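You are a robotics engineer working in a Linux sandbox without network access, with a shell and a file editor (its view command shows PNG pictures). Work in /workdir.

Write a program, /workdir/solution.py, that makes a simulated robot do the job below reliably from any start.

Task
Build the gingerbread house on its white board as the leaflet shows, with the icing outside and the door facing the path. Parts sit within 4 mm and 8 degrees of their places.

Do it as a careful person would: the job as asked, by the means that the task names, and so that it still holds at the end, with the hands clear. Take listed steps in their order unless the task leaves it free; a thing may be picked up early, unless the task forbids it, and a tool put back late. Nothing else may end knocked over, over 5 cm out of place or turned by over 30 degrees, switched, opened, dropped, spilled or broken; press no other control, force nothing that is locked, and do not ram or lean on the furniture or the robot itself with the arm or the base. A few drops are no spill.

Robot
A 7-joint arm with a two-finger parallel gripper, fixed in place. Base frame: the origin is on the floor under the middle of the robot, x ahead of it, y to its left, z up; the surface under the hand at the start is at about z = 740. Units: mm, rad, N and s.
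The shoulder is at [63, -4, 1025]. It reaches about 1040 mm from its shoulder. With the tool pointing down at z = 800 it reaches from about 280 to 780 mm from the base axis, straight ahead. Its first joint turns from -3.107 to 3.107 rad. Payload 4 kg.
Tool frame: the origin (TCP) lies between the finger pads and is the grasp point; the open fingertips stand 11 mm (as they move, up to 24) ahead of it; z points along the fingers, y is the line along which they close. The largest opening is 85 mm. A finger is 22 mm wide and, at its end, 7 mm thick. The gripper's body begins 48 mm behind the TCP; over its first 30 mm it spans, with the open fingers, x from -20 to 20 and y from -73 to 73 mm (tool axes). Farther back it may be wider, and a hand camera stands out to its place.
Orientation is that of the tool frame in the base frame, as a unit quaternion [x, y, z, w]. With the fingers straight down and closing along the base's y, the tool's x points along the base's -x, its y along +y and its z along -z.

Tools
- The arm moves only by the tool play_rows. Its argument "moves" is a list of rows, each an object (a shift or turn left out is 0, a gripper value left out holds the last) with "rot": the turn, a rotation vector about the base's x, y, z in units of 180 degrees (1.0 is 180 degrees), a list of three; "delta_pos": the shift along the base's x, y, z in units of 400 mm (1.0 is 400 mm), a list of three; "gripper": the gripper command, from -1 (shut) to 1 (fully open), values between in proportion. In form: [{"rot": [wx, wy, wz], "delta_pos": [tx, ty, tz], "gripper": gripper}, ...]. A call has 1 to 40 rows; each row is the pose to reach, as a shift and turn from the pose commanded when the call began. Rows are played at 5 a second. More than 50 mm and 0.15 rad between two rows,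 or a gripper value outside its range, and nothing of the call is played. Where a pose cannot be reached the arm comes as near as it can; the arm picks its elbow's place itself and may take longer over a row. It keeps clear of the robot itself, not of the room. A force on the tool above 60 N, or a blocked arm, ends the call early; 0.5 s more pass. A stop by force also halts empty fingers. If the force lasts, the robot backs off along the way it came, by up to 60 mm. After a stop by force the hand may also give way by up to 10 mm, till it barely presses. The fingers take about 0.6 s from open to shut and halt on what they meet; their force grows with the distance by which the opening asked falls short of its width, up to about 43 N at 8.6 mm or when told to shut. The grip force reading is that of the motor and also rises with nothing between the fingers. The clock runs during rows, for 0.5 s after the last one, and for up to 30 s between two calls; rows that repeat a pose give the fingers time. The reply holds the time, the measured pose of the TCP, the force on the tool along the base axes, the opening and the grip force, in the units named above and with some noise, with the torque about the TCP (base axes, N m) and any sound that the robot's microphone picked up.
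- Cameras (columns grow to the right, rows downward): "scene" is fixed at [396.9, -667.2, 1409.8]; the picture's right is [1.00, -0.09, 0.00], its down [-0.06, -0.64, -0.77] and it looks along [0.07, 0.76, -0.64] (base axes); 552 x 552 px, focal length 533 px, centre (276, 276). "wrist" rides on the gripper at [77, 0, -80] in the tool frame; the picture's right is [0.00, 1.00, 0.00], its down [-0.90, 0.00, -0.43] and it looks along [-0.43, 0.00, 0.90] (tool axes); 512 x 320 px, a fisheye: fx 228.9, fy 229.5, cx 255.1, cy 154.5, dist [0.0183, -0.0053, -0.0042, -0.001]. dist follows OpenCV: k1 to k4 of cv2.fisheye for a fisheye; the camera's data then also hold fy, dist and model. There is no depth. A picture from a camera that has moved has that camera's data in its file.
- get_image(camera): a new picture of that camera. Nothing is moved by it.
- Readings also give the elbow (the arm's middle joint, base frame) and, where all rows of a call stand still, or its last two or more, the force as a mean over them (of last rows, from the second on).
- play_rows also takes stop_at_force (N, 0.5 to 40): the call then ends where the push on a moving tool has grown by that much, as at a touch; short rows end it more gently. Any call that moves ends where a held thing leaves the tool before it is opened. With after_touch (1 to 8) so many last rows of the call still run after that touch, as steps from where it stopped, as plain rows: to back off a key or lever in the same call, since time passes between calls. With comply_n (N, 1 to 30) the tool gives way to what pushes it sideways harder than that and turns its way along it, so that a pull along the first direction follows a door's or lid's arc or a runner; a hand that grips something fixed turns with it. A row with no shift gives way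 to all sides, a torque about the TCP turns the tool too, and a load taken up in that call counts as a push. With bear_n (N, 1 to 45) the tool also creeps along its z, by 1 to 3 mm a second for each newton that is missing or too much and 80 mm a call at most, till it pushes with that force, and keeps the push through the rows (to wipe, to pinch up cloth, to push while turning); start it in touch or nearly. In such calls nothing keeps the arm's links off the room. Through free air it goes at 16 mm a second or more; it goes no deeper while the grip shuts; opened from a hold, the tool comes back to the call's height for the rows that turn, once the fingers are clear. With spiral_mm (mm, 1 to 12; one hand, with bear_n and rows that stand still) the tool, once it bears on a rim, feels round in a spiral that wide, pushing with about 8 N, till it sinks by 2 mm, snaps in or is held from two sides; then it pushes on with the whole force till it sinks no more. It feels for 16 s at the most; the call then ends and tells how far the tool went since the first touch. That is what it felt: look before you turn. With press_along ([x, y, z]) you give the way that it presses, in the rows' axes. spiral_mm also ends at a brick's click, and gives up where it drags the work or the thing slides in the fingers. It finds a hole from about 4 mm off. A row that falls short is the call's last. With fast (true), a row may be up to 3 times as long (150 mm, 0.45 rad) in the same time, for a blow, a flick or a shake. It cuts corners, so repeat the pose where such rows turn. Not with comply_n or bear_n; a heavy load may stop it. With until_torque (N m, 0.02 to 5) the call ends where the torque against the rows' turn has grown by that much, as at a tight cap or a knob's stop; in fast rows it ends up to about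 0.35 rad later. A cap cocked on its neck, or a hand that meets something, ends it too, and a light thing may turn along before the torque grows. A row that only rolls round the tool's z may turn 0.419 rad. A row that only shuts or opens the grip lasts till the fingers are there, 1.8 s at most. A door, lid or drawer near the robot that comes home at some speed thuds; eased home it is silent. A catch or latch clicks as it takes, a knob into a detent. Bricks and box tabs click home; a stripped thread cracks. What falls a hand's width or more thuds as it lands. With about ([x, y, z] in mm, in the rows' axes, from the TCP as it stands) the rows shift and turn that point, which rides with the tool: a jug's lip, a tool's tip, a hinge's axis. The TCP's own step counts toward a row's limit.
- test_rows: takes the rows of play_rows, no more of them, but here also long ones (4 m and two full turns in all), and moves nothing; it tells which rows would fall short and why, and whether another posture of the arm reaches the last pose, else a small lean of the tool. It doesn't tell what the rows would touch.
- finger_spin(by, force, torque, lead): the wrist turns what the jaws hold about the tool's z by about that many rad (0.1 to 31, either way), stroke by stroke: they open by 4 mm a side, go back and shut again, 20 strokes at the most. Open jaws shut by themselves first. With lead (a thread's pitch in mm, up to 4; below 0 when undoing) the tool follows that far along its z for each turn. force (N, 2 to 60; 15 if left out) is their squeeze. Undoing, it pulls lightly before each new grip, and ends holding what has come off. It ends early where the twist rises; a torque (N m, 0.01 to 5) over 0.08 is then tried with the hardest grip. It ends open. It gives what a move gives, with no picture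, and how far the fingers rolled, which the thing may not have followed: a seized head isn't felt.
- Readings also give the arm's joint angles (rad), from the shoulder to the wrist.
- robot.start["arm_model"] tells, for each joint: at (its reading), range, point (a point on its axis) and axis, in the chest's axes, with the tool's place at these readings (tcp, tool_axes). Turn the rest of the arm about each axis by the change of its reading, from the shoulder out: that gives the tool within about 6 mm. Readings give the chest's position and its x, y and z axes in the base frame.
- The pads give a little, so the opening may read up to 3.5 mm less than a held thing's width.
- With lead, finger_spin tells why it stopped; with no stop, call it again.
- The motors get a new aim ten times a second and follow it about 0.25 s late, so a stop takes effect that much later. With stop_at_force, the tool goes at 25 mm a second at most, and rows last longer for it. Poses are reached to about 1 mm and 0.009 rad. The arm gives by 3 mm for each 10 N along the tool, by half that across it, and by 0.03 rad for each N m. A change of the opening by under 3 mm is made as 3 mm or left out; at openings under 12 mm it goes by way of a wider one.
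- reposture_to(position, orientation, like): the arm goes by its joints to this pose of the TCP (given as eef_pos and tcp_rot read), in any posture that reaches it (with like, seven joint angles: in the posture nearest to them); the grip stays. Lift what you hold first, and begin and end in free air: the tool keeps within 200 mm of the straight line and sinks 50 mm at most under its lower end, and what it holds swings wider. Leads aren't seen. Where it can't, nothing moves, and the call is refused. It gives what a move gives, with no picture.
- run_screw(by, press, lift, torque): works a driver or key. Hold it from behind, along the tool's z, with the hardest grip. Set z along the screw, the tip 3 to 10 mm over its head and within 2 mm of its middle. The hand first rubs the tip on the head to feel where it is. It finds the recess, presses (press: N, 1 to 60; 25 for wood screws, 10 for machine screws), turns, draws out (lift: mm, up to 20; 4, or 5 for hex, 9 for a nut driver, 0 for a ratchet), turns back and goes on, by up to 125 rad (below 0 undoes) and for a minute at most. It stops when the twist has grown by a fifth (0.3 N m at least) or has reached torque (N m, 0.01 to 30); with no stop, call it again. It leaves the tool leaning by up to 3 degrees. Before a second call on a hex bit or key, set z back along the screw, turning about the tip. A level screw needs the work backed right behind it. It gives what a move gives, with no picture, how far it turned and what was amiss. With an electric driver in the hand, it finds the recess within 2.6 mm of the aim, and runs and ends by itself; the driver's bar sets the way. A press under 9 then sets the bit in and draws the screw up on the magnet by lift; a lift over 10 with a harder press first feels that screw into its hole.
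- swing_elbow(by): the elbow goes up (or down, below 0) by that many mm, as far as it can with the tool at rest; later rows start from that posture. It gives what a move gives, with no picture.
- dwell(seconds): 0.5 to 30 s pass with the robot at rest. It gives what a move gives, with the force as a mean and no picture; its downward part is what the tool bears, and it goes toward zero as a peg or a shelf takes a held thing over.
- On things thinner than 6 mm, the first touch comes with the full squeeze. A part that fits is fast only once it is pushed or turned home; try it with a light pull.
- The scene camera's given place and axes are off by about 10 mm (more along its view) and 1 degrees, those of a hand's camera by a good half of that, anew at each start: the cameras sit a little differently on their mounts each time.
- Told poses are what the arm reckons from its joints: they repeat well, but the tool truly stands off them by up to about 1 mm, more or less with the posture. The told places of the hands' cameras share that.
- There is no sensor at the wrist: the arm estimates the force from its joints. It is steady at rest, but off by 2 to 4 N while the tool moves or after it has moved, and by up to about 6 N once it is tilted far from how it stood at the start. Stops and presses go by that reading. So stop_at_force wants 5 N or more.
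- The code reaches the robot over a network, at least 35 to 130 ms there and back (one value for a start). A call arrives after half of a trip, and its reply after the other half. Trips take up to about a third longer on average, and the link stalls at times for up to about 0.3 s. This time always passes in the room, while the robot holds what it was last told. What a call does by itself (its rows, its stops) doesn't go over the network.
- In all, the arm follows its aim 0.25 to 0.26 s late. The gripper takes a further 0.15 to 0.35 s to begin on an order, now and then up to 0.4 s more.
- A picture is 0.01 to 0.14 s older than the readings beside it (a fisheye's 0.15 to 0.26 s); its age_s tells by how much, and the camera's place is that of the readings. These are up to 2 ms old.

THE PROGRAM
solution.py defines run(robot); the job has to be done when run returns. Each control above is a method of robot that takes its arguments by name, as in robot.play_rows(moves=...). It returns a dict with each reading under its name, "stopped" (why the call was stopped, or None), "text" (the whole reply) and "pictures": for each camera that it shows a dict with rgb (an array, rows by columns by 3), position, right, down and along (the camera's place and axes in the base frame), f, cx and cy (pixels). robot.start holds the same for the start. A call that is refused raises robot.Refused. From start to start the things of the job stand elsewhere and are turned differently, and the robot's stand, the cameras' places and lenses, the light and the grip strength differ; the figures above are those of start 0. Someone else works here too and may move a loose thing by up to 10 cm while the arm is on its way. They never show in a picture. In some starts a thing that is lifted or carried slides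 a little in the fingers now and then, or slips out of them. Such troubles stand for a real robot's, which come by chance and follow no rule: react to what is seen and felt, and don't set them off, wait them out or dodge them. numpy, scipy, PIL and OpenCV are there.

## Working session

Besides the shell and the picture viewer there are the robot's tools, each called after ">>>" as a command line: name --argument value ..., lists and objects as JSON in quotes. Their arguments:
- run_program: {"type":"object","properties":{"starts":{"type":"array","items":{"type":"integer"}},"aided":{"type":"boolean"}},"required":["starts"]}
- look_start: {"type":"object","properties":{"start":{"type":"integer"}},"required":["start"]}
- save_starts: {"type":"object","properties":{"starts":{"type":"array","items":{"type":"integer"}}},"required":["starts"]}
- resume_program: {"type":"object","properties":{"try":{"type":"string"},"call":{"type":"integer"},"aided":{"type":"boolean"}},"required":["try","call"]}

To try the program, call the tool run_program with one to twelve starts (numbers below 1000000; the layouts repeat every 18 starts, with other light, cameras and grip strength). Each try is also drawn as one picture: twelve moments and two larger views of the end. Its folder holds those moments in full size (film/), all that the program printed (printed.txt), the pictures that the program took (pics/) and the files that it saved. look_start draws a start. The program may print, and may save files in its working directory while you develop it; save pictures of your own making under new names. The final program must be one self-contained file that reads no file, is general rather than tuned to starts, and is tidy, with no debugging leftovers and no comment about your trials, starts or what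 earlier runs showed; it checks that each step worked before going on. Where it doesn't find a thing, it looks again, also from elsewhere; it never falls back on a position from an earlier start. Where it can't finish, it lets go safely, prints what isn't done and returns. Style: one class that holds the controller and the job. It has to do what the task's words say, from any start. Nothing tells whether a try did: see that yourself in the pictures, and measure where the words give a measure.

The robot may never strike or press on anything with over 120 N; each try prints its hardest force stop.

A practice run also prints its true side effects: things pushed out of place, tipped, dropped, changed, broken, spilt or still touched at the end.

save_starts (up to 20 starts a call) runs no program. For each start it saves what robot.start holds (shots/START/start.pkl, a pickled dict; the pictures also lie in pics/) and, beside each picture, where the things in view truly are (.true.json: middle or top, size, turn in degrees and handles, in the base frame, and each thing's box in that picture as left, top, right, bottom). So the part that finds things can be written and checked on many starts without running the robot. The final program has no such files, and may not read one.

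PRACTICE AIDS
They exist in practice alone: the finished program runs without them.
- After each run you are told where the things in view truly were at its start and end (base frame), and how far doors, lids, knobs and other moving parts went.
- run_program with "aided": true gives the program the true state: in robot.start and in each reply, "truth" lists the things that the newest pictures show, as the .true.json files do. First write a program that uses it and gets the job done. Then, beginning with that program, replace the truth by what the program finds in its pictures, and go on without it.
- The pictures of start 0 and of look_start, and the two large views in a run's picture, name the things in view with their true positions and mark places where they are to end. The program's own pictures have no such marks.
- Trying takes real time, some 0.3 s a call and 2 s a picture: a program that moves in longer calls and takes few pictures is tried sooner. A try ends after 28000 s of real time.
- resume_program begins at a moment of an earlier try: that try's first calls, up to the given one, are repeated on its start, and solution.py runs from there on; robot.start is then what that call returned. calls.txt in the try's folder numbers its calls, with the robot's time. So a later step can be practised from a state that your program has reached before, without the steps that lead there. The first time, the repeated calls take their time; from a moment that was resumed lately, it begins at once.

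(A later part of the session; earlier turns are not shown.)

View /workdir/runs/009_start0/film.png

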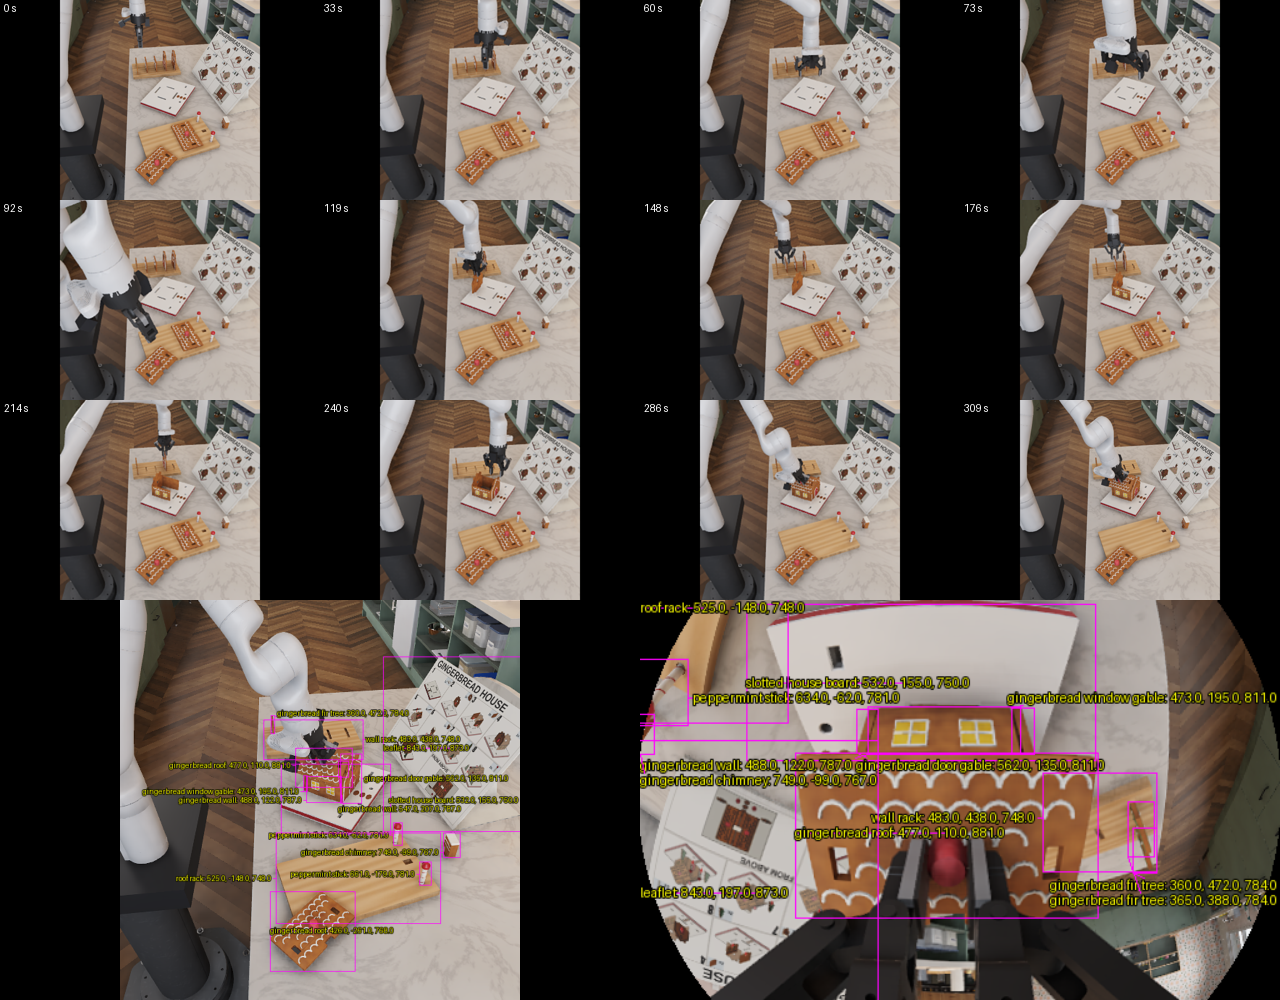

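```bash
cd /workdir && ls -la && sed -n 1,330p ginger.py
```

```text
total 1168
drwxr-xr-x  9 agent agent    4096 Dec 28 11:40 .
drwxr-xr-x 22 root  root     4096 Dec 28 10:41 ..
drwxr-xr-x  2 agent agent    4096 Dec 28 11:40 __pycache__
-rw-r--r--  1 agent agent    3403 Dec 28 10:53 ba.py
-rw-r--r--  1 agent agent 1054652 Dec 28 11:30 cols.pkl
-rw-r--r--  1 agent agent    1507 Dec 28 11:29 dbg.py
-rw-r--r--  1 agent agent    2397 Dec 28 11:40 dev.py
-rw-r--r--  1 agent agent    3466 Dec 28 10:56 explib.py
-rw-r--r--  1 agent agent   53850 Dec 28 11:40 ginger.py
-rw-r--r--  1 agent agent     176 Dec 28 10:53 he14.npy
-rw-r--r--  1 agent agent     932 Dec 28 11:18 lay.py
-rw-r--r--  1 agent agent    3038 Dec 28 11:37 leaf.pkl
drwxr-xr-x  2 agent agent    4096 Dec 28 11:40 old
drwxr-xr-x  2 agent agent    4096 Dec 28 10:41 pics
drwxr-xr-x 10 agent agent    4096 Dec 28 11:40 runs
-rw-r--r--  1 agent agent     753 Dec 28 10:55 sheet.py
drwxr-xr-x 20 agent agent    4096 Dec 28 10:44 shots
-rw-r--r--  1 agent agent     137 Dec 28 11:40 solution.py
drwxr-xr-x  3 agent agent    4096 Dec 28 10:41 start0
-rw-r--r--  1 agent agent    1235 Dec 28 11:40 truth.py
drwxr-xr-x  2 agent agent    4096 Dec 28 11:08 v
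-rw-r--r--  1 agent agent    1898 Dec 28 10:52 vis.py
"""Builds the gingerbread house of the leaflet on its slotted board."""
import itertools
from types import SimpleNamespace

import cv2
import numpy as np
from scipy.ndimage import gaussian_filter1d, map_coordinates
from scipy.spatial import ConvexHull
from scipy.spatial.transform import Rotation

TABLE = 740.0
SHOULDER = np.array([60.0, 0.0, 1025.0])
UPPER_ARM, FOREARM, HAND = 420.7, 314.5, 309.5
FINGERTIP = 24.0
SHORTEST_SPAN, LONGEST_SPAN = 265.0, 727.0
PLAIN, WHITE, GINGER, WOOD, RED, GREEN, DARK, INK, BRIGHT, HIDDEN = range(10)
TINTS = np.array([[0.92, 0.92, 0.92], [1.0, 1.0, 1.0], [0.7, 0.42, 0.22], [0.9, 0.75, 0.55], [0.7, 0.2, 0.25],
                  [0.2, 0.4, 0.2], [0.3, 0.3, 0.3], [0.5, 0.35, 0.3], [1.12, 1.15, 1.17], [0.2, 0.2, 0.2]])
SURVEY = [(600, 70), (600, -230), (560, 380)]
SURE = {"board": 0.6, "rack": 0.55, "tray": 0.5, "leaflet": 0.4, "roof": 0.6, "chimney": 0.6}


def pose(x=0.0, y=0.0, z=0.0, roll=0.0, pitch=0.0, yaw=0.0):
    """A 4x4 pose from millimetres and degrees about the fixed x, y and z axes."""
    result = np.eye(4)
    result[:3, :3] = Rotation.from_euler("xyz", [roll, pitch, yaw], degrees=True).as_matrix()
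    result[:3, 3] = x, y, z
    return result


def nudge(step):
    """A 4x4 pose from a shift and a rotation vector."""
    result = pose(*step[:3])
    result[:3, :3] = Rotation.from_rotvec(step[3:]).as_matrix()
    return result


def offset(start, end):
    """The shift and rotation vector from one pose to another, in the first one's axes."""
    change = np.linalg.inv(start) @ end
    return np.r_[change[:3, 3], Rotation.from_matrix(change[:3, :3]).as_rotvec()]


def placed(frame, points):
    return points @ frame[:3, :3].T + frame[:3, 3]


def unit(vectors):
    return vectors / (np.linalg.norm(vectors, axis=-1, keepdims=True) + 1e-12)


def box(xs, ys, zs):
    return list(itertools.product(xs, ys, zs))


def upright(outline, ys=(-3.5, 3.5)):
    return [(x, y, z) for x, z in outline for y in ys]


def level(outline, zs):
    return [(x, y, z) for x, y in outline for z in zs]


def arc(x, y, radius, start=0, end=360, count=13, squash=1.0):
    angles = np.radians(np.linspace(start, end, count))
    return list(zip(x + radius * np.cos(angles), y + squash * radius * np.sin(angles)))


def turned(profile, count=17):
    return [point for radius, z in profile for point in level(arc(0, 0, radius, count=count), [z])]


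def mirrored(outline):
    return outline + [(-x, z) for x, z in reversed(outline)]


def dots_along(corners, spacing):
    """Evenly spread points on a polyline, with their tangents."""
    rows = []
    for start, end in zip(np.array(corners[:-1], float), np.array(corners[1:], float)):
        count = max(1, round(np.linalg.norm(end - start) / spacing))
        rows += [np.r_[start + (end - start) * (k + 0.5) / count, unit(end - start)] for k in range(count)]
    return rows


def shape(pieces, icing=(), spacing=4.0):
    """A body of convex coloured pieces: its planes, surface points, edges and icing lines."""
    planes, cloud, edges, skins = [], [], [], {}
    for colour, corners in pieces:
        hull = ConvexHull(np.array(corners, float))
        planes.append(np.unique(hull.equations.round(5) + 0.0, axis=0))
        for face, (triangle, others) in enumerate(zip(hull.simplices, hull.neighbors)):
            points = hull.points[triangle]
            count = int(np.linalg.norm(points - np.roll(points, 1, 0), axis=1).max() / spacing) + 1
            shares = np.array([(i, j, count - i - j) for i in range(count + 1) for j in range(count + 1 - i)])
            cloud += list(shares @ points / count)
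            area = np.linalg.norm(np.cross(points[1] - points[0], points[2] - points[0]))
            skins.setdefault(colour, []).append((area, points))
            for k, other in enumerate(others):
                if other > face and hull.equations[face, :3] @ hull.equations[other, :3] < 0.999:
                    edges += dots_along(np.delete(points, k, 0), spacing)
    cloud, edges = np.array(cloud), np.array(edges)
    cloud = cloud[np.unique((cloud / [spacing, spacing, spacing]).round(), axis=0, return_index=True)[1]]
    edges = edges[np.unique(edges[:, :3].round(), axis=0, return_index=True)[1]]
    corners = np.vstack([corners for _, corners in pieces])
    centre = (corners.min(0) + corners.max(0)) / 2
    counts = [len(group) for group in planes]
    chance, probes = np.random.default_rng(0), []
    for areas, triangles in (map(np.array, zip(*skin)) for skin in skins.values()):
        chosen = triangles[chance.choice(len(areas), 70, p=areas / areas.sum())]
        probes.append(np.einsum("nk,nkj->nj", chance.dirichlet([1, 1, 1], 70), chosen))
    rim = edges[chance.choice(len(edges), 120), :3]
    probes.append(rim + 8 * unit((rim - centre) / np.ptp(corners, axis=0)))
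    return SimpleNamespace(
        planes=np.vstack(planes), owner=np.repeat(np.arange(len(counts)), counts),
        starts=np.cumsum([0] + counts[:-1]), colours=np.array([colour for colour, _ in pieces]),
        corners=corners, cloud=np.vstack([cloud, corners]), edges=edges, probes=np.vstack(probes),
        icing=np.array([dot for line in icing for dot in dots_along(line, spacing)]).reshape(-1, 6),
        centre=centre, radius=np.linalg.norm(corners - centre, axis=1).max())


def tab(half):
    return GINGER, box((-half, half), (-3.5, 3.5), (0, -8)) + box((2 - half, half - 2), (-1.5, 1.5), [-10])


def piped(outline):
    return upright(outline, [-3.9])


def gable_shape(door):
    pieces = [(GINGER, upright(mirrored([(55, 0), (55, 65), (0, 111.15)]))), tab(30)]
    peg = upright([(28.3, 0), (28.3, 9), (30.7, 12), (41.9, 12), (44.3, 9), (44.3, 0)])
    pieces += [(GINGER, placed(pose(z=111.15, pitch=40, yaw=yaw), np.array(peg))) for yaw in (0, 180)]
    icing = [piped(mirrored([(51, 3), (51, 62.5), (0.01, 105.5)]))]
    if door:
        doorway = [(15.5, 2)] + arc(0, 35.2, 15.5, 0, 180, 9) + [(-15.5, 2)]
        return shape(pieces + [(RED, upright(doorway, (-3.7, -3)))], icing + [piped(doorway)])
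    frame = mirrored([(0.01, 37.5), (14, 37.5), (14, 65.5), (0.01, 65.5)])
    return shape(pieces + [(HIDDEN, box((-12, 12), (-3.6, 3.6), (40, 64)))], icing + [piped(frame)])


def wall_shape():
    windows = [(WHITE, box((x - 12.5, x + 12.5), (-4, -3), (16.5, 41.5))) for x in (-22.5, 22.5)]
    scallops = [piped(arc(x, 58, 7.5, 200, 340, 5)) for x in np.arange(-37.5, 38, 15)]
    return shape([(GINGER, box((-49, 49), (-3.5, 3.5), (0, 63))), tab(24)] + windows, scallops)


def tree_shape():
    tiers = [mirrored(side) for side in ([(22, 0), (9.4, 23)], [(18, 23), (7, 44)], [(13, 44), (0, 66)])]
    return shape([(GINGER, upright(tier)) for tier in tiers] + [tab(8)]
                 + [(GREEN, upright(tier, (-3.8, -3))) for tier in tiers], spacing=3)


def roof_shape():
    pieces = [(GINGER, box(xs, (-44, top), (0, 7)))
              for xs, top in (((-70, -9.8), 43.6), ((-9.8, 9.8), 35.5), ((9.8, 70), 43.6))]
    pieces += [(DARK, box((x - 4.6, x + 4.6), (-1.15, 16.65), (6, 7.1))) for x in (-53.5, 53.5)]
    pieces.append((RED, turned([(9.2, 7), (9.2, 15), (8, 19.5), (4.6, 23), (0.5, 24)])))
    rows = {31: np.arange(-60, 61, 15), 13.6: (-37.5, -22.5, 22.5, 37.5), -3.4: (-30, -15, 15, 30),
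            -16.6: np.arange(-52.5, 53, 15), -30.6: np.arange(-60, 61, 15)}
    return shape(pieces, [level(arc(x, y, 7.5, 205, 335, 4), [7.4]) for y, xs in rows.items() for x in xs])


def chimney_shape():
    pieces = [(WHITE, box((-18, 18), (-9.5, 9.5), (50.5, 55))),
              (GINGER, box((-17, 17), (-8, 8), (20.5, 50.5))),
              (GINGER, upright(mirrored([(4, 0), (6, 2), (6, 20.5)]), (-8, 8)))]
    pieces += [(GINGER, upright([(6 * s, 20.5), (17 * s, 11.5), (17 * s, 20.5)], (-8, 8))) for s in (-1, 1)]
    return shape(pieces, [upright([(-15, z), (15, z)], [y]) for z in (30, 40) for y in (-8.4, 8.4)], spacing=3)


def stick_shape():
    ball = turned(arc(0, 61.5, 8.5, -80, 80, 7))
    return shape([(RED, ball), (WHITE, turned([(3.5, 0), (5, 1.5), (5, 55)]))], spacing=3)


def board_shape():
    slots = [(0, 71.3, 30.5, 3.9), (0, -35.3, 30.5, 3.9), (51.4, 18, 3.9, 24.6), (-51.4, 18, 3.9, 24.6),
             (98.6, -54.7, 8.5, 3.9), (-98.6, -54.7, 8.5, 3.9)]
    pieces = [(BRIGHT, box((-130, 130), (-100, 100), (-20, 0))),
              (RED, box((-130.3, 130.3), (-100.3, 100.3), (-16, -4)))]
    pieces += [(DARK, box((x - a, x + a), (y - b, y + b), (-1, 0.05))) for x, y, a, b in slots]
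    pieces += [(DARK, level(arc(x, -79.7, 5.35), (-1, 0.05))) for x in (-35.9, 35.9)]
    pieces += [(GINGER, level(arc(0, y, 11, count=17, squash=0.67), (-0.2, 0.3))) for y in (-53, -71, -89)]
    return shape(pieces, spacing=6)


def hand_shape(gap, fingers_only=False):
    """The gripper at an opening, with its camera and the wrist, in tool axes."""
    half = gap / 2
    tip = FINGERTIP - 57 * (1 - np.sqrt(1 - ((half - 5) / 57) ** 2))
    pieces = [box((-20, 20), (-75, 75), (-78, -48)),
              box((-38, 38), (-45, 45), [-100]) + box((-22, 22), (-70, 70), [-78]),
              turned([(47, -100), (47, -HAND - 46)], 9),
              box((66, 102), (-14, 14), (-120, -80)) + box([38], (-14, 14), (-132, -103)),
              box((-57, -30), (-20, 20), (-128, -84)), box((0, 83), (-47, 47), (-166, -138))]
    for s in (-1, 1):
        pieces.append(box((-11, 11), (s * half, s * (half + 7)), (tip, tip - 37.5))
                      + box((-11, 11), [s * (half + 14)], (tip - 6.5, tip - 37.5)))
        pieces.append(box((-14, 14), (s * (half + 2), s * (half + 15)), [tip - 28])
                      + box((-20, 20), (s * (half + 4), s * (half + 37 - 0.13 * gap)), [tip - 44])
                      + box((-20, 20), (s * 8, s * (64 + 0.13 * gap)), [-65]))
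    return shape([(HIDDEN, piece) for piece in (pieces[:1] + pieces[6:] if fingers_only else pieces)], spacing=40)


def cast(body, origin, rays):
    """Where rays first meet a shape: distance, colour and surface normal, all in the shape's axes."""
    distance, colour, normal = np.full(len(rays), np.inf), np.zeros(len(rays), int), np.zeros((len(rays), 3))
    middle = body.centre - origin
    near = np.flatnonzero(middle @ middle - (rays @ middle) ** 2 < body.radius ** 2 + 1)
    slope = rays[near] @ body.planes[:, :3].T + 1e-12
    reach = -(body.planes[:, :3] @ origin + body.planes[:, 3]) / slope
    inward = np.where(slope < 0, reach, -np.inf)
    enter = np.maximum.reduceat(inward, body.starts, axis=1)
    leave = np.minimum.reduceat(np.where(slope > 0, reach, np.inf), body.starts, axis=1)
    enter[(enter > leave) | (enter < 0)] = np.inf
    piece = enter.argmin(1)
    distance[near], colour[near] = enter.min(1), body.colours[piece]
    normal[near] = body.planes[np.where(body.owner == piece[:, None], inward, -np.inf).argmax(1), :3]
    return distance, colour, normal


def leaflet_shape():
    """The leaflet leans back from its lower edge; its brown pictures tell where it stands."""
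    pictures = [(96, 52, 25, 24), (-95, 58, 24, 22), (-40, 235, 10, 11), (55, 232, 17, 12), (147, 232, 19, 14),
                (-147, 138, 17, 16), (-50, 112, 25, 10), (50, 137, 19, 16), (150, 137, 19, 16)]
    pieces = [(WHITE, box((-210, 210), (0, 3), (0, 297)))]
    pieces += [(INK, box((x - a, x + a), (-0.3, 1), (z - b, z + b))) for x, z, a, b in pictures]
    return shape([(colour, placed(pose(roll=-27), np.array(corners))) for colour, corners in pieces], spacing=12)


def rack_shape(half_width):
    return shape([(WOOD, box((-half_width, half_width), (-150, 150), (-16, 0)))], spacing=8)


def gap_to(body, points):
    """How near the points come to a shape, negative if one is inside."""
    low, high = body.corners.min(0) - 40, body.corners.max(0) + 40
    points = points[((points > low) & (points < high)).all(1)]
    sides = points @ body.planes[:, :3].T + body.planes[:, 3]
    return np.maximum.reduceat(sides, body.starts, axis=1).min(initial=40.0)


def arm_joints(tool):
    """Joint angles for a tool pose with the elbow up, or None where the arm can't get there."""
    wrist = tool[:3, 3] - HAND * tool[:3, 2] - SHOULDER
    span = np.linalg.norm(wrist)
    if not SHORTEST_SPAN < span < LONGEST_SPAN:
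        return None
    elbow = np.arccos((span ** 2 - UPPER_ARM ** 2 - FOREARM ** 2) / (2 * UPPER_ARM * FOREARM))
    turn = np.arctan2(wrist[1], wrist[0])
    lean = np.arccos(wrist[2] / span) - np.arcsin(FOREARM * np.sin(elbow) / span)
    rest = Rotation.from_euler("ZY", [turn, lean + elbow]).as_matrix().T @ tool[:3, :3] * [-1, -1, 1]
    joints = np.array([turn, lean, 0, elbow, -np.arctan2(rest[1, 2], rest[0, 2]), np.arccos(rest[2, 2]),
                       -np.arctan2(rest[2, 1], -rest[2, 0])])
    return joints if abs(turn) < 1.6 and abs(joints[4]) < 2.3 and 0.15 < joints[5] < 1.98 else None


def tool_poses(joints):
    """The tool's poses for rows of joint angles with the elbow up."""
    upper = Rotation.from_euler("ZY", joints[:, :2])
    lower = Rotation.from_euler("ZY", np.c_[joints[:, 0], joints[:, 1] + joints[:, 3]])
    axes = (lower * Rotation.from_euler("ZYZ", joints[:, 4:] * [-1, 1, -1])).as_matrix() * [-1, -1, 1]
    poses = np.tile(np.eye(4), (len(joints), 1, 1))
    poses[:, :3, :3] = axes
    poses[:, :3, 3] = (SHOULDER + upper.apply([0, 0, UPPER_ARM]) + lower.apply([0, 0, FOREARM])
                       + HAND * axes[:, :, 2])
    return poses


def strain(tool):
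    """How awkward a tool pose is for the arm: 0 is easy, infinite is out of reach."""
    joints = arm_joints(tool)
    if joints is None or abs(joints[6]) > 2.85:
        return np.inf
    excess = [0.75 - joints[3], joints[3] - 2.2, joints[5] - 1.75, 0.5 - joints[5], abs(joints[6]) - 2.5]
    return 60 * np.maximum(excess, 0).sum()


def straight(start, end, step):
    """Poses on the straight way from one pose to another, the first one left out."""
    change = offset(start, end)
    count = int(max(np.linalg.norm(change[:3]) / step, np.linalg.norm(change[3:]) / 0.11)) + 1
    return [start @ nudge(change * k / count) for k in range(1, count + 1)]


def swing(stations, fineness=1):
    """Poses on the way through these joint angles, a row apart or some times finer."""
    poses = []
    for start, end in zip(stations[:-1], stations[1:]):
        rough = tool_poses(np.linspace(start, end, 9))
        steps = np.array([offset(a, b) for a, b in zip(rough[:-1], rough[1:])])
        count = int(8 * max(np.linalg.norm(steps[:, :3], axis=1).max() / 32,
                            np.linalg.norm(steps[:, 3:], axis=1).max() / 0.12)) + 1
        poses += list(tool_poses(np.linspace(start, end, count * fineness + 1)[1:]))
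        poses.append(poses[-1])
    return poses


def raised(tool, height):
    """A tool pose lifted by some height, and drawn in where the arm would be too short for that."""
    lifted = pose(z=height) @ tool
    wrist = lifted[:3, 3] - HAND * lifted[:3, 2] - SHOULDER
    spare = np.sqrt(max((LONGEST_SPAN - 1) ** 2 - wrist[2] ** 2, 0)) - np.linalg.norm(wrist[:2])
    lifted[:2, 3] += unit(wrist[:2]) * min(spare, 0)
    return lifted


def ramp(values, low, high):
    return np.clip((values - low) / (high - low), 0, 1)


def likenesses(rgb):
    """For each pixel of a white-balanced picture, how much it looks like each of the colours."""
    red, green, blue = np.moveaxis(np.log(cv2.GaussianBlur(rgb, (0, 0), 0.7) + 0.03), 2, 0)
    hue, strength = np.degrees(np.arctan2(green - blue, red - green)), np.hypot(red - green, green - blue)
    maps = np.zeros(rgb.shape[:2] + (HIDDEN + 1,), np.float32)
    tinted, grey = ramp(strength, 0.1, 0.25), ramp(strength, 0.3, 0.15)
    woody = ramp(hue, 49, 54) * ramp(strength, 0.68, 0.55)
    maps[..., WOOD] = tinted * woody * ramp(hue, 80, 70)
    maps[..., GINGER] = tinted * (1 - woody) * ramp(hue, 20, 32) * ramp(hue, 70, 60) * ramp(red, -1.2, -0.7)
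    maps[..., RED] = ramp(strength, 0.15, 0.4) * ramp(np.abs(hue), 30, 18)
    maps[..., GREEN] = tinted * ramp(hue, 68, 85)
    maps[..., WHITE] = grey * ramp(green, -0.6, -0.2)
    maps[..., BRIGHT] = maps[..., WHITE] * (0.6 + 0.4 * ramp(green, 0.0, 0.12))
    maps[..., DARK] = ramp(cv2.morphologyEx(green, cv2.MORPH_BLACKHAT, np.ones((17, 17))), 0.15, 0.6)
    maps[..., INK] = ramp(green, -0.1, -0.5) * ramp(strength, 0.04, 0.15)
    return maps
```

```bash
cd /workdir && sed -n 330,700p ginger.py
```

```text
def project(picture, points):
    """Pixels of points in the base frame; far outside the picture for those that the lens doesn't see."""
    local = placed(np.linalg.inv(picture.told @ picture.eye.local), points)
    side = np.hypot(local[..., 0], local[..., 1]) + 1e-9
    angle = np.arctan2(side, local[..., 2])
    if picture.dist is None:
        radius = np.tan(np.minimum(angle, 1.4))
    else:
        radius = np.where(angle > 1.3, 9, angle * np.polyval(picture.dist, angle ** 2))
    return local[..., :2] * (radius / side)[..., None] * picture.focal + picture.centre


def sight(picture, pixels):
    """The camera's place and the rays through some pixels, in the base frame."""
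    flat = (pixels - picture.centre) / picture.focal
    radius = np.linalg.norm(flat, axis=1)
    angle = np.arctan(radius)
    for _ in range(0 if picture.dist is None else 4):
        angle = radius / np.polyval(picture.dist, np.minimum(angle, 1.4) ** 2)
    frame = picture.told @ picture.eye.local
    return frame[:3, 3], np.c_[unit(flat) * np.sin(angle)[:, None], np.cos(angle)] @ frame[:3, :3].T


def in_view(picture, pixels, border=3):
    inside = ((pixels >= border) & (pixels <= np.array(picture.rgb.shape[1::-1]) - 1 - border)).all(-1)
    return inside & (picture.dist is None or np.linalg.norm(pixels - picture.centre, axis=-1) < 243)


def sampled(image, pixels):
    """An image's values at a table of pixels."""
    return cv2.remap(image, pixels.astype(np.float32), None, cv2.INTER_CUBIC, borderMode=cv2.BORDER_REPLICATE)


DOWN = pose(pitch=180)
ROOF = pose(z=111.15, roll=40) @ pose(y=-44.05)

# The leaflet's steps. Each place is a pose on the board, and the side step that keeps a part off its neighbours.
STEPS = [("window gable", [(pose(0, 71.3, yaw=180), (0, 0))]),
         ("wall", [(pose(51.4, 18, yaw=90), (0, -5)), (pose(-51.4, 18, yaw=-90), (0, -5))]),
         ("door gable", [(pose(0, -35.3), (0, -6))]),
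         ("roof", [(pose(0, 18, yaw=90) @ ROOF, (0, 0)), (pose(0, 18, yaw=-90) @ ROOF, (0, 0))]),
         ("chimney", [(pose(0, 18, 94.7), (0, 0))]),
         ("tree", [(pose(98.6, -54.7), (0, 0)), (pose(-98.6, -54.7), (0, 0))]),
         ("stick", [(pose(35.9, -79.7, -10), (0, 0)), (pose(-35.9, -79.7, -10), (0, 0))])]


class HouseBuilder:
    """Keeps a model of the table up to date from pictures, and moves the parts to their places."""

    def __init__(self, robot):
        self.robot = robot
        self.hand = SimpleNamespace(name="hand", parent=None, local=None)
        self.eyes = {name: SimpleNamespace(name=name, local=np.eye(4), white=None) for name in ("scene", "wrist")}
        self.mount, self.opening, self.hand_shapes, self.things = None, 85.0, {}, []
        self.note(robot.start)
        self.board = self.add("board", board_shape(), BRIGHT, height=20)
        self.rack = self.add("rack", rack_shape(85), WOOD, height=16)
        self.tray = self.add("tray", rack_shape(90), WOOD, height=16)
        self.leaflet = self.add("leaflet", leaflet_shape(), WHITE, height=0)
        plate = dict(parent=self.rack, yaws=(0, 180), depth=12, gap=26, grip=0, width=7, foot=10, turns=(0,),
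                     hover=45, play=[0.4, 0.4, 0.2, 0.5, 0.2, 0.3], slack=[1, 0.3, 1, 0.3, 1, 0.3])
        around = range(0, 360, 30)
        self.parts = [
            self.add("window gable", gable_shape(False), GINGER, local=pose(0, 120), pivots=[(0, 90, 0)], **plate),
            self.add("door gable", gable_shape(True), GINGER, local=pose(0, 60), pivots=[(0, 90, 0)], **plate)]
        self.parts += [self.add("wall", wall_shape(), GINGER, local=pose(0, y), **dict(plate, gap=22, hover=40),
                                pivots=[(0, 50, 0), (0, 59, 10), (22, 57, 14), (-22, 57, 14), (33, 57, 20), (-33, 57, 20)])
                       for y in (-60, 0)]
        self.parts += [self.add("tree", tree_shape(), GINGER, local=pose(x, -120), pivots=[(0, 46, 0)], **plate)
                       for x in (-42, 42)]
        self.parts += [self.add("roof", roof_shape(), GINGER, height=16, yaws=around, depth=10, gap=44, grip=0,
                                width=18.4, foot=12, turns=(0,), pivots=[(0, 19.5, 0)], hover=35,
                                play=[0.8, 0.8, 0.5, 1, 0.5, 0.5], slack=[1.5, 1.5, 1.5, 3, 3, 3]) for _ in range(2)]
        self.parts.append(self.add("chimney", chimney_shape(), GINGER, height=0, yaws=(0, 90, 180, 270), depth=10,
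                                   gap=44, grip=0, width=19, foot=24, turns=(0, 180), pivots=[(0, 48, 0)], hover=35,
                                   play=[1, 1.5, 1, 2, 2, 3], slack=[1, 0.5, 1, 1, 1, 1]))
        self.parts += [self.add("stick", stick_shape(), RED, parent=self.tray, local=pose(x, 125, -10), yaws=around,
                                depth=9, gap=40, grip=13, width=17, foot=10, turns=around, pivots=[(0, 61.5, 0)],
                                hover=35, play=[0.4, 0.4, 0.2, 2, 2, 0], slack=[1, 1, 0.5, 1, 1, 0]) for x in (-60, 60)]

    # The model of the table

    def add(self, name, body, colour, parent=None, local=None, **traits):
        thing = SimpleNamespace(name=name, number=len(self.things), shape=body, colour=colour, parent=parent,
                                local=local, **traits)
        self.things.append(thing)
        return thing

    def where(self, thing, picture=None):
        """A thing's pose in the base frame, now or at the time of a picture; None if it isn't known."""
        if thing is self.hand and picture is not None:
            return picture.tool
        if thing.parent is None or thing.local is None:
            return thing.local
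        frame = self.where(thing.parent, picture)
        return None if frame is None else frame @ thing.local

    def attach(self, thing, parent):
        frame = self.where(thing)
        thing.parent, thing.local = parent, frame if parent is None else np.linalg.inv(self.where(parent)) @ frame

    def family(self, thing):
        return [thing] + [kin for other in self.things if other.parent is thing for kin in self.family(other)]

    def held(self):
        return next((part for part in self.parts if part.parent is self.hand), None)

    def hand_at(self, gap, fingers_only=False):
        key = int(round(gap)), fingers_only
        if key not in self.hand_shapes:
            self.hand_shapes[key] = hand_shape(*key)
        return self.hand_shapes[key]

    def obstacles(self, left_out=None):
        return np.vstack([np.zeros((0, 3))] + [
            placed(self.where(thing), thing.shape.cloud) for thing in self.things
            if self.where(thing) is not None and thing.parent is not self.hand and thing is not left_out])

    def room(self, tool, points, gap, load=None):
        """The least distance of the hand, and of a part that it holds, from the table and the points."""
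        bodies = [(self.hand_at(gap), tool)] + ([(load.shape, tool @ load.local)] if load else [])
        return min(min(gap_to(body, placed(np.linalg.inv(frame), points)),
                       placed(frame, body.corners)[:, 2].min() - TABLE) for body, frame in bodies)

    # Seeing

    def look(self, camera="wrist"):
        return self.develop(camera, self.robot.get_image(camera=camera)["pictures"][camera])

    def develop(self, camera, data):
        told = pose(*data["position"])
        told[:3, :3] = Rotation.from_matrix(np.array([data["right"], data["down"], data["along"]]).T).as_matrix()
        if camera == "wrist":
            if self.mount is None:
                self.mount = np.linalg.inv(self.hand.local) @ told
            self.hand.local = told @ np.linalg.inv(self.mount)
        picture = SimpleNamespace(
            eye=self.eyes[camera], told=told, tool=self.hand.local, gap=self.reply["finger_gap"],
            rgb=np.asarray(data["rgb"], np.float32), centre=np.array([data["cx"], data["cy"]]),
            focal=np.array([data["f"], data.get("fy", data["f"])]),
            dist=np.r_[np.array(data["dist"])[::-1], 1] if "dist" in data else None)
        if picture.eye.white is None:
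            pixels = project(picture, np.array(box(np.arange(380, 760, 8), np.arange(-300, 440, 8), [TABLE])))
            colours = sampled(picture.rgb, pixels[in_view(picture, pixels)][None])[0]
            picture.eye.white = np.median(colours[colours[:, 2] >= np.median(colours[:, 2])], axis=0)
        picture.rgb = picture.rgb / picture.eye.white
        picture.maps = likenesses(picture.rgb)
        return picture

    def expect(self, picture, pixels, only=None):
        """What some pixels should show: distance, colour, surface normal and the thing's number."""
        origin, rays = sight(picture, pixels)
        distance = (TABLE - origin[2]) / np.minimum(rays[:, 2], -1e-3)
        colour, owner = np.full(len(rays), PLAIN), np.full(len(rays), -1)
        normal = np.tile([0.0, 0.0, 1.0], (len(rays), 1))
        bodies = [(thing.number, thing.shape, self.where(thing, picture)) for thing in only or self.things]
        if only is None:
            bodies.append((-1, self.hand_at(picture.gap, picture.eye.name == "wrist"), picture.tool))
        for number, body, frame in bodies:
            if frame is not None:
                hit = cast(body, (origin - frame[:3, 3]) @ frame[:3, :3], rays @ frame[:3, :3])
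                nearer = hit[0] < distance
                distance[nearer], colour[nearer], owner[nearer] = hit[0][nearer], hit[1][nearer], number
                normal[nearer] = hit[2][nearer] @ frame[:3, :3].T
        return SimpleNamespace(distance=distance, colour=colour, normal=normal, owner=owner,
                               points=origin + rays * distance[:, None])

    def marks(self, picture, things, reach):
        """Dots on the things' visible edges and icing lines, each with the picture's answer across it."""
        dots, owners, icing = [], [], []
        for thing in things:
            frame, own = self.where(thing, picture), np.vstack([thing.shape.edges, thing.shape.icing])
            dots.append(np.c_[placed(frame, own[:, :3]), own[:, 3:] @ frame[:3, :3].T])
            owners += [thing.number] * len(own)
            icing += [False] * len(thing.shape.edges) + [True] * len(thing.shape.icing)
        dots, owners, icing = np.vstack(dots), np.array(owners), np.array(icing)
        pixels = project(picture, dots[:, :3])
        dots, owners, icing, pixels = (a[in_view(picture, pixels, 5)] for a in (dots, owners, icing, pixels))
        along = (project(picture, dots[:, :3] + dots[:, 3:] * 0.01) - pixels) / 0.01
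        across = unit(along)[:, ::-1] * [1, -1]
        rays = dots[:, :3] - (picture.told @ picture.eye.local)[:3, 3]
        distance = np.linalg.norm(rays, axis=1)
        grain = distance / picture.focal[0]
        seen = self.expect(picture, np.vstack([pixels + across * s for s in (-1.3, -0.02, 0.02, 1.3)]))
        depth, colour, normal = (np.array(np.split(a, 4)) for a in (seen.distance, seen.colour, seen.normal))
        same = colour[:-1] == colour[1:]
        even = same & ((normal[:-1] * normal[1:]).sum(2) > 0.85)
        border, crease = same[0] & ~same[1] & same[2], even[0] & same[1] & ~even[1] & even[2] & ~icing
        facing = np.abs((normal[1] * unit(rays)).sum(1)) > 0.3
        keep = np.flatnonzero(
            (np.abs(depth[1:3] - distance).min(0) < np.where(icing, 3, 1)) & (colour != HIDDEN).all(0)
            & (np.linalg.norm(along, axis=1) * grain > 0.25) & np.where(icing, facing, border | crease))
        if not len(keep):
            return None
        points, owners, icing, pixels, across, grain, crease = (
            a[keep] for a in (dots[:, :3], owners, icing, pixels, across, grain, crease))
        steps = np.arange(-reach - 3, reach + 3.01, 0.5)
        line = pixels[:, None] + across[:, None] * steps[:, None]
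        profile = sum(sampled(picture.rgb, line + across[:, None, ::-1] * [s, -s]) for s in (-0.8, 0, 0.8)) / 3
        slope = gaussian_filter1d(profile, 1.4, axis=1, order=1) * 2
        contrast = unit(TINTS[colour[2, keep]] - TINTS[colour[1, keep]])
        answer = np.where(crease[:, None], np.linalg.norm(slope, axis=2), (slope * contrast[:, None]).sum(2))
        halves = np.clip(2.4 / grain, 2, 6).astype(int)
        for half in set(halves[icing]):
            lines = icing & (halves == half)
            rise = gaussian_filter1d(profile[lines, :, 2], half / 2, order=1) * 2
            answer[lines] = np.sqrt(np.roll(rise, half, 1).clip(0) * np.roll(-rise, -half, 1).clip(0))
        answer = (answer.clip(0) * in_view(picture, line, 1))[:, 4:-4]
        before, top, after = answer[:, :-2], answer[:, 1:-1], answer[:, 2:]
        peak = (top > before) & (top >= after) & (top > 0.015)
        return SimpleNamespace(
            picture=picture, points=points, owners=owners, pixels=pixels, across=across, icing=icing,
            trust=np.where(crease, 0.3, 1.0),
            spot=steps[5:-5] + 0.25 * (before - after) / np.where(peak, before - 2 * top + after, -1),
            merit=peak * top ** 3 / (top ** 2 + 0.04 ** 2) / (answer.max(1, keepdims=True) + 1e-9))

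    def levers(self, marks, item):
        """How far each mark moves across itself, in pixels, for a step in each freedom of a thing or camera."""
        pull = np.stack([((project(marks.picture, marks.points + 0.01 * axis) - marks.pixels) * marks.across).sum(1)
                         for axis in np.eye(3)], 1) / 0.01
        if item.name in self.eyes:
            frame, sign = marks.picture.told @ item.local, np.full(len(pull), -1.0 * (marks.picture.eye is item))
        else:
            frame = self.where(item, marks.picture)
            sign = 1.0 * np.isin(marks.owners, [kin.number for kin in self.family(item)])
        turn = np.cross(marks.points - frame[:3, 3], pull)
        return np.c_[pull @ frame[:3, :3], turn @ frame[:3, :3]] * sign[:, None]

    def fit(self, pictures, free, reaches=(6, 3, 2)):
        """Moves things and cameras till their edges meet those in the pictures.

        Each entry of free is a thing or camera with the spreads of its six freedoms, in mm and degrees.
        Returns, for each, the share of its marks that was met; 0 where too few are in view.
        """
        spreads = np.concatenate([np.r_[spread[:3], np.radians(spread[3:])] for _, spread in free]) + 1e-6
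        origins = [item.local for item, _ in free]
        numbers = {kin.number for item, _ in free
                   for kin in (self.things if item.name in self.eyes else self.family(item))}
        things = [thing for thing in self.things if thing.number in numbers and self.where(thing) is not None]
        for reach in reaches:
            found = [marks for marks in (self.marks(picture, things, reach) for picture in pictures) if marks]
            if not found:
                return [0.0] * len(free)
            levers = np.block([[self.levers(marks, item) for item, _ in free] for marks in found]) * spreads
            spot, merit, trust = (np.concatenate([getattr(marks, key) for marks in found])
                                  for key in ("spot", "merit", "trust"))
            drift = np.concatenate([offset(origin, item.local) for origin, (item, _) in zip(origins, free)]) / spreads
            change = np.zeros(len(spreads))
            for width in np.geomspace(reach * 0.7, max(0.45, reach / 6), 10):
                share = merit * np.exp(-0.5 * ((spot - (levers @ change)[:, None]) / width) ** 2)
                share /= share.sum(1, keepdims=True) + 0.15
                weight = share.sum(1) * trust / max(width, 0.6) ** 2
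                aim = (share * spot).sum(1) / (share.sum(1) + 1e-9)
                change = np.linalg.solve(levers.T @ (levers * weight[:, None]) + np.eye(len(spreads)),
                                         levers.T @ (weight * aim) - drift)
            for (item, _), step in zip(free, (change * spreads).reshape(-1, 6)):
                item.local = item.local @ nudge(step)
        met = (merit * (np.abs(spot - (levers @ change)[:, None]) < 1)).max(1) > 0.2
        return [met @ (trust * own) / max(trust @ own, 15) for own in levers.reshape(len(met), -1, 6).any(2).T]

    def probe(self, picture, thing, alone):
        """Points that should show the thing's colours, or lie just beside it, with their colours and weights."""
        family = self.family(thing)
        points = np.vstack([placed(self.where(kin, picture), kin.shape.probes[::1 if kin is thing else 3])
                            for kin in family])
        pixels = project(picture, points)
        seen = self.expect(picture, pixels, family if alone else None)
        own = np.isin(seen.owner, [kin.number for kin in family])
        beside = ~own & (seen.colour != thing.colour) & (thing.colour != WHITE)
        keep = (own | beside) & (seen.colour != HIDDEN) & (alone | in_view(picture, pixels))
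        points, colours = np.where(own[:, None], seen.points, points)[keep], np.where(own, seen.colour, PLAIN)[keep]
        weights = np.bincount(colours, minlength=1)[colours] ** -0.5
        return points, colours, weights / (weights.sum() + 1e-9)

    def colour_maps(self, picture, thing):
        maps = picture.maps.copy()
        maps[..., PLAIN] = (1 - maps[..., thing.colour]) * (0.5 + 0.5 * maps[..., [WHITE, WOOD]].max(2))
        return maps

    def likeness(self, picture, thing):
        """How well the picture's colours bear out where the thing is thought to be, from 0 to 1."""
        points, colours, weights = self.probe(picture, thing, False)
        column, row = project(picture, points).round().astype(int).T
        return self.colour_maps(picture, thing)[row, column, colours] @ weights * min((colours != PLAIN).sum() / 40, 1)

    def unexplained(self, picture, thing):
        """Colour maps in which to look for a thing, with what the other things account for toned down."""
        before, thing.local = thing.local, None
        maps = self.colour_maps(picture, thing)
        grid = np.stack(np.meshgrid(np.arange(0, maps.shape[1], 2.0), np.arange(0, maps.shape[0], 2.0)), -1)
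        known = self.expect(picture, grid.reshape(-1, 2)).colour.reshape(grid.shape[:2])
        known = np.where(in_view(picture, grid, 0), known, HIDDEN).repeat(2, 0).repeat(2, 1)
        for colour in (GINGER, RED, INK, WOOD):
            taken = np.isin(known, (GINGER, RED, INK, WOOD) if colour == INK else (colour, INK))
            maps[cv2.dilate(taken.astype(np.uint8), np.ones((3, 3))) > 0, colour] *= 0.3
        maps[known == HIDDEN] = 0.35
        thing.local = before
        return maps

    def candidates(self, picture, thing, rest, centre, span, count):
        """The poses, within a span of a centre, at which the thing best fits the picture's colours."""
        maps, cell = self.unexplained(picture, thing), np.clip(thing.shape.radius / 35, 2.5, 4)
        inner = (np.array(span) / cell).astype(int)
        border = int((thing.shape.radius + np.linalg.norm(thing.shape.centre) + 20) / cell)
        xs, ys = (centre[k] + cell * np.arange(-inner[k] - border, inner[k] + border + 1) for k in (0, 1))
        pixels, layers, found, apart = {}, {}, [], max(12, thing.shape.radius / 6)
        for yaw in np.arange(0, 360, min(np.degrees(11 / thing.shape.radius), 15)):
            thing.local = pose(centre[0], centre[1], yaw=yaw) @ rest
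            score = np.zeros(2 * inner + 1, np.float32)
            for point, colour, weight in zip(*self.probe(picture, thing, True)):
                storey = round((point[2] - rest[2, 3]) / (2 * cell))
                if storey not in pixels:
                    plane = np.stack(np.broadcast_arrays(xs[:, None], ys, rest[2, 3] + storey * 2 * cell), -1)
                    pixels[storey] = project(picture, plane).astype(np.float32)
                if (storey, colour) not in layers:
                    layers[storey, colour] = cv2.GaussianBlur(cv2.remap(
                        maps[..., colour], pixels[storey], None, cv2.INTER_LINEAR, borderValue=0.35), (0, 0), 0.6)
                i, j = np.clip(((point[:2] - centre[:2]) / cell).round().astype(int) + border, 0, 2 * border)
                score += np.float32(weight) * layers[storey, colour][i:i + score.shape[0], j:j + score.shape[1]]
            for _ in range(3):
                i, j = np.unravel_index(score.argmax(), score.shape)
                found.append((score[i, j], pose(xs[i + border], ys[j + border], yaw=yaw) @ rest))
                score[max(i - 8, 0):i + 9, max(j - 8, 0):j + 9] = 0
        best = []
        for _, frame in sorted(found, key=lambda entry: -entry[0]):
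            changes = (offset(frame, other) for other in best)
            if len(best) < count and all(np.linalg.norm(c[:3]) > apart or np.linalg.norm(c[3:]) > 0.4 for c in changes):
                best.append(frame)
        return best

    def spread(self, thing):
        """How far a loose thing may be from where it is thought to be."""
        return [8, 8, 4, 3, 3, 5] if thing.name == "roof" else [8, 8, 1, 0.15, 0.15, 5]

    def track(self, picture, thing, reaches=(8, 4, 2)):
        """Refines a loose thing's pose; if the picture doesn't show it there, leaves it and says so."""
        before = thing.local
        share = self.fit([picture], [(thing, self.spread(thing))], reaches)[0]
        self.say("track", thing, share, self.likeness(picture, thing), offset(before, thing.local))
        if share > SURE[thing.name] and self.likeness(picture, thing) > 0.55:
            return True
        thing.local = before
        return False

    def search(self, picture, thing, centre, span, rise=1):
        """Looks for a loose thing in a picture, and puts it at the best place if that is sure."""
        before, trials = thing.local, []
        for frame in self.candidates(picture, thing, pose(z=TABLE + thing.height), centre, span, 6):
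            thing.local, spread = frame, self.spread(thing)
            spread[2] = max(spread[2], rise)
            share = self.fit([picture], [(thing, spread)], (7, 4, 2))[0]
            trials.append((share, self.likeness(picture, thing), thing.local))
        share, likeness, frame = max(trials, key=lambda trial: trial[0] + trial[1])
        self.say("search", thing, share, likeness, frame)
        sure = share > SURE[thing.name] and likeness > 0.62
        thing.local = frame if sure else before
        return sure

    def say(self, *words):
        pass

    def viewpoint(self, spot, height):
        """Takes the wrist camera to where it sees a spot on the table from some height."""
        options = []
        for yaw, tilt in itertools.product(range(0, 360, 30), (0, -15, -30, 15)):
            tool = pose(yaw=yaw) @ pose(pitch=tilt) @ DOWN
            camera = tool @ self.mount
            tool[:3, 3] = np.r_[spot[:2], TABLE] + camera[:3, 2] * height / camera[2, 2] - camera[:3, 3]
            turn = np.degrees(np.linalg.norm(offset(self.hand.local, tool)[3:]))
            options.append((strain(tool) + turn / 6 + abs(tilt + 15) / 3, tool))
```

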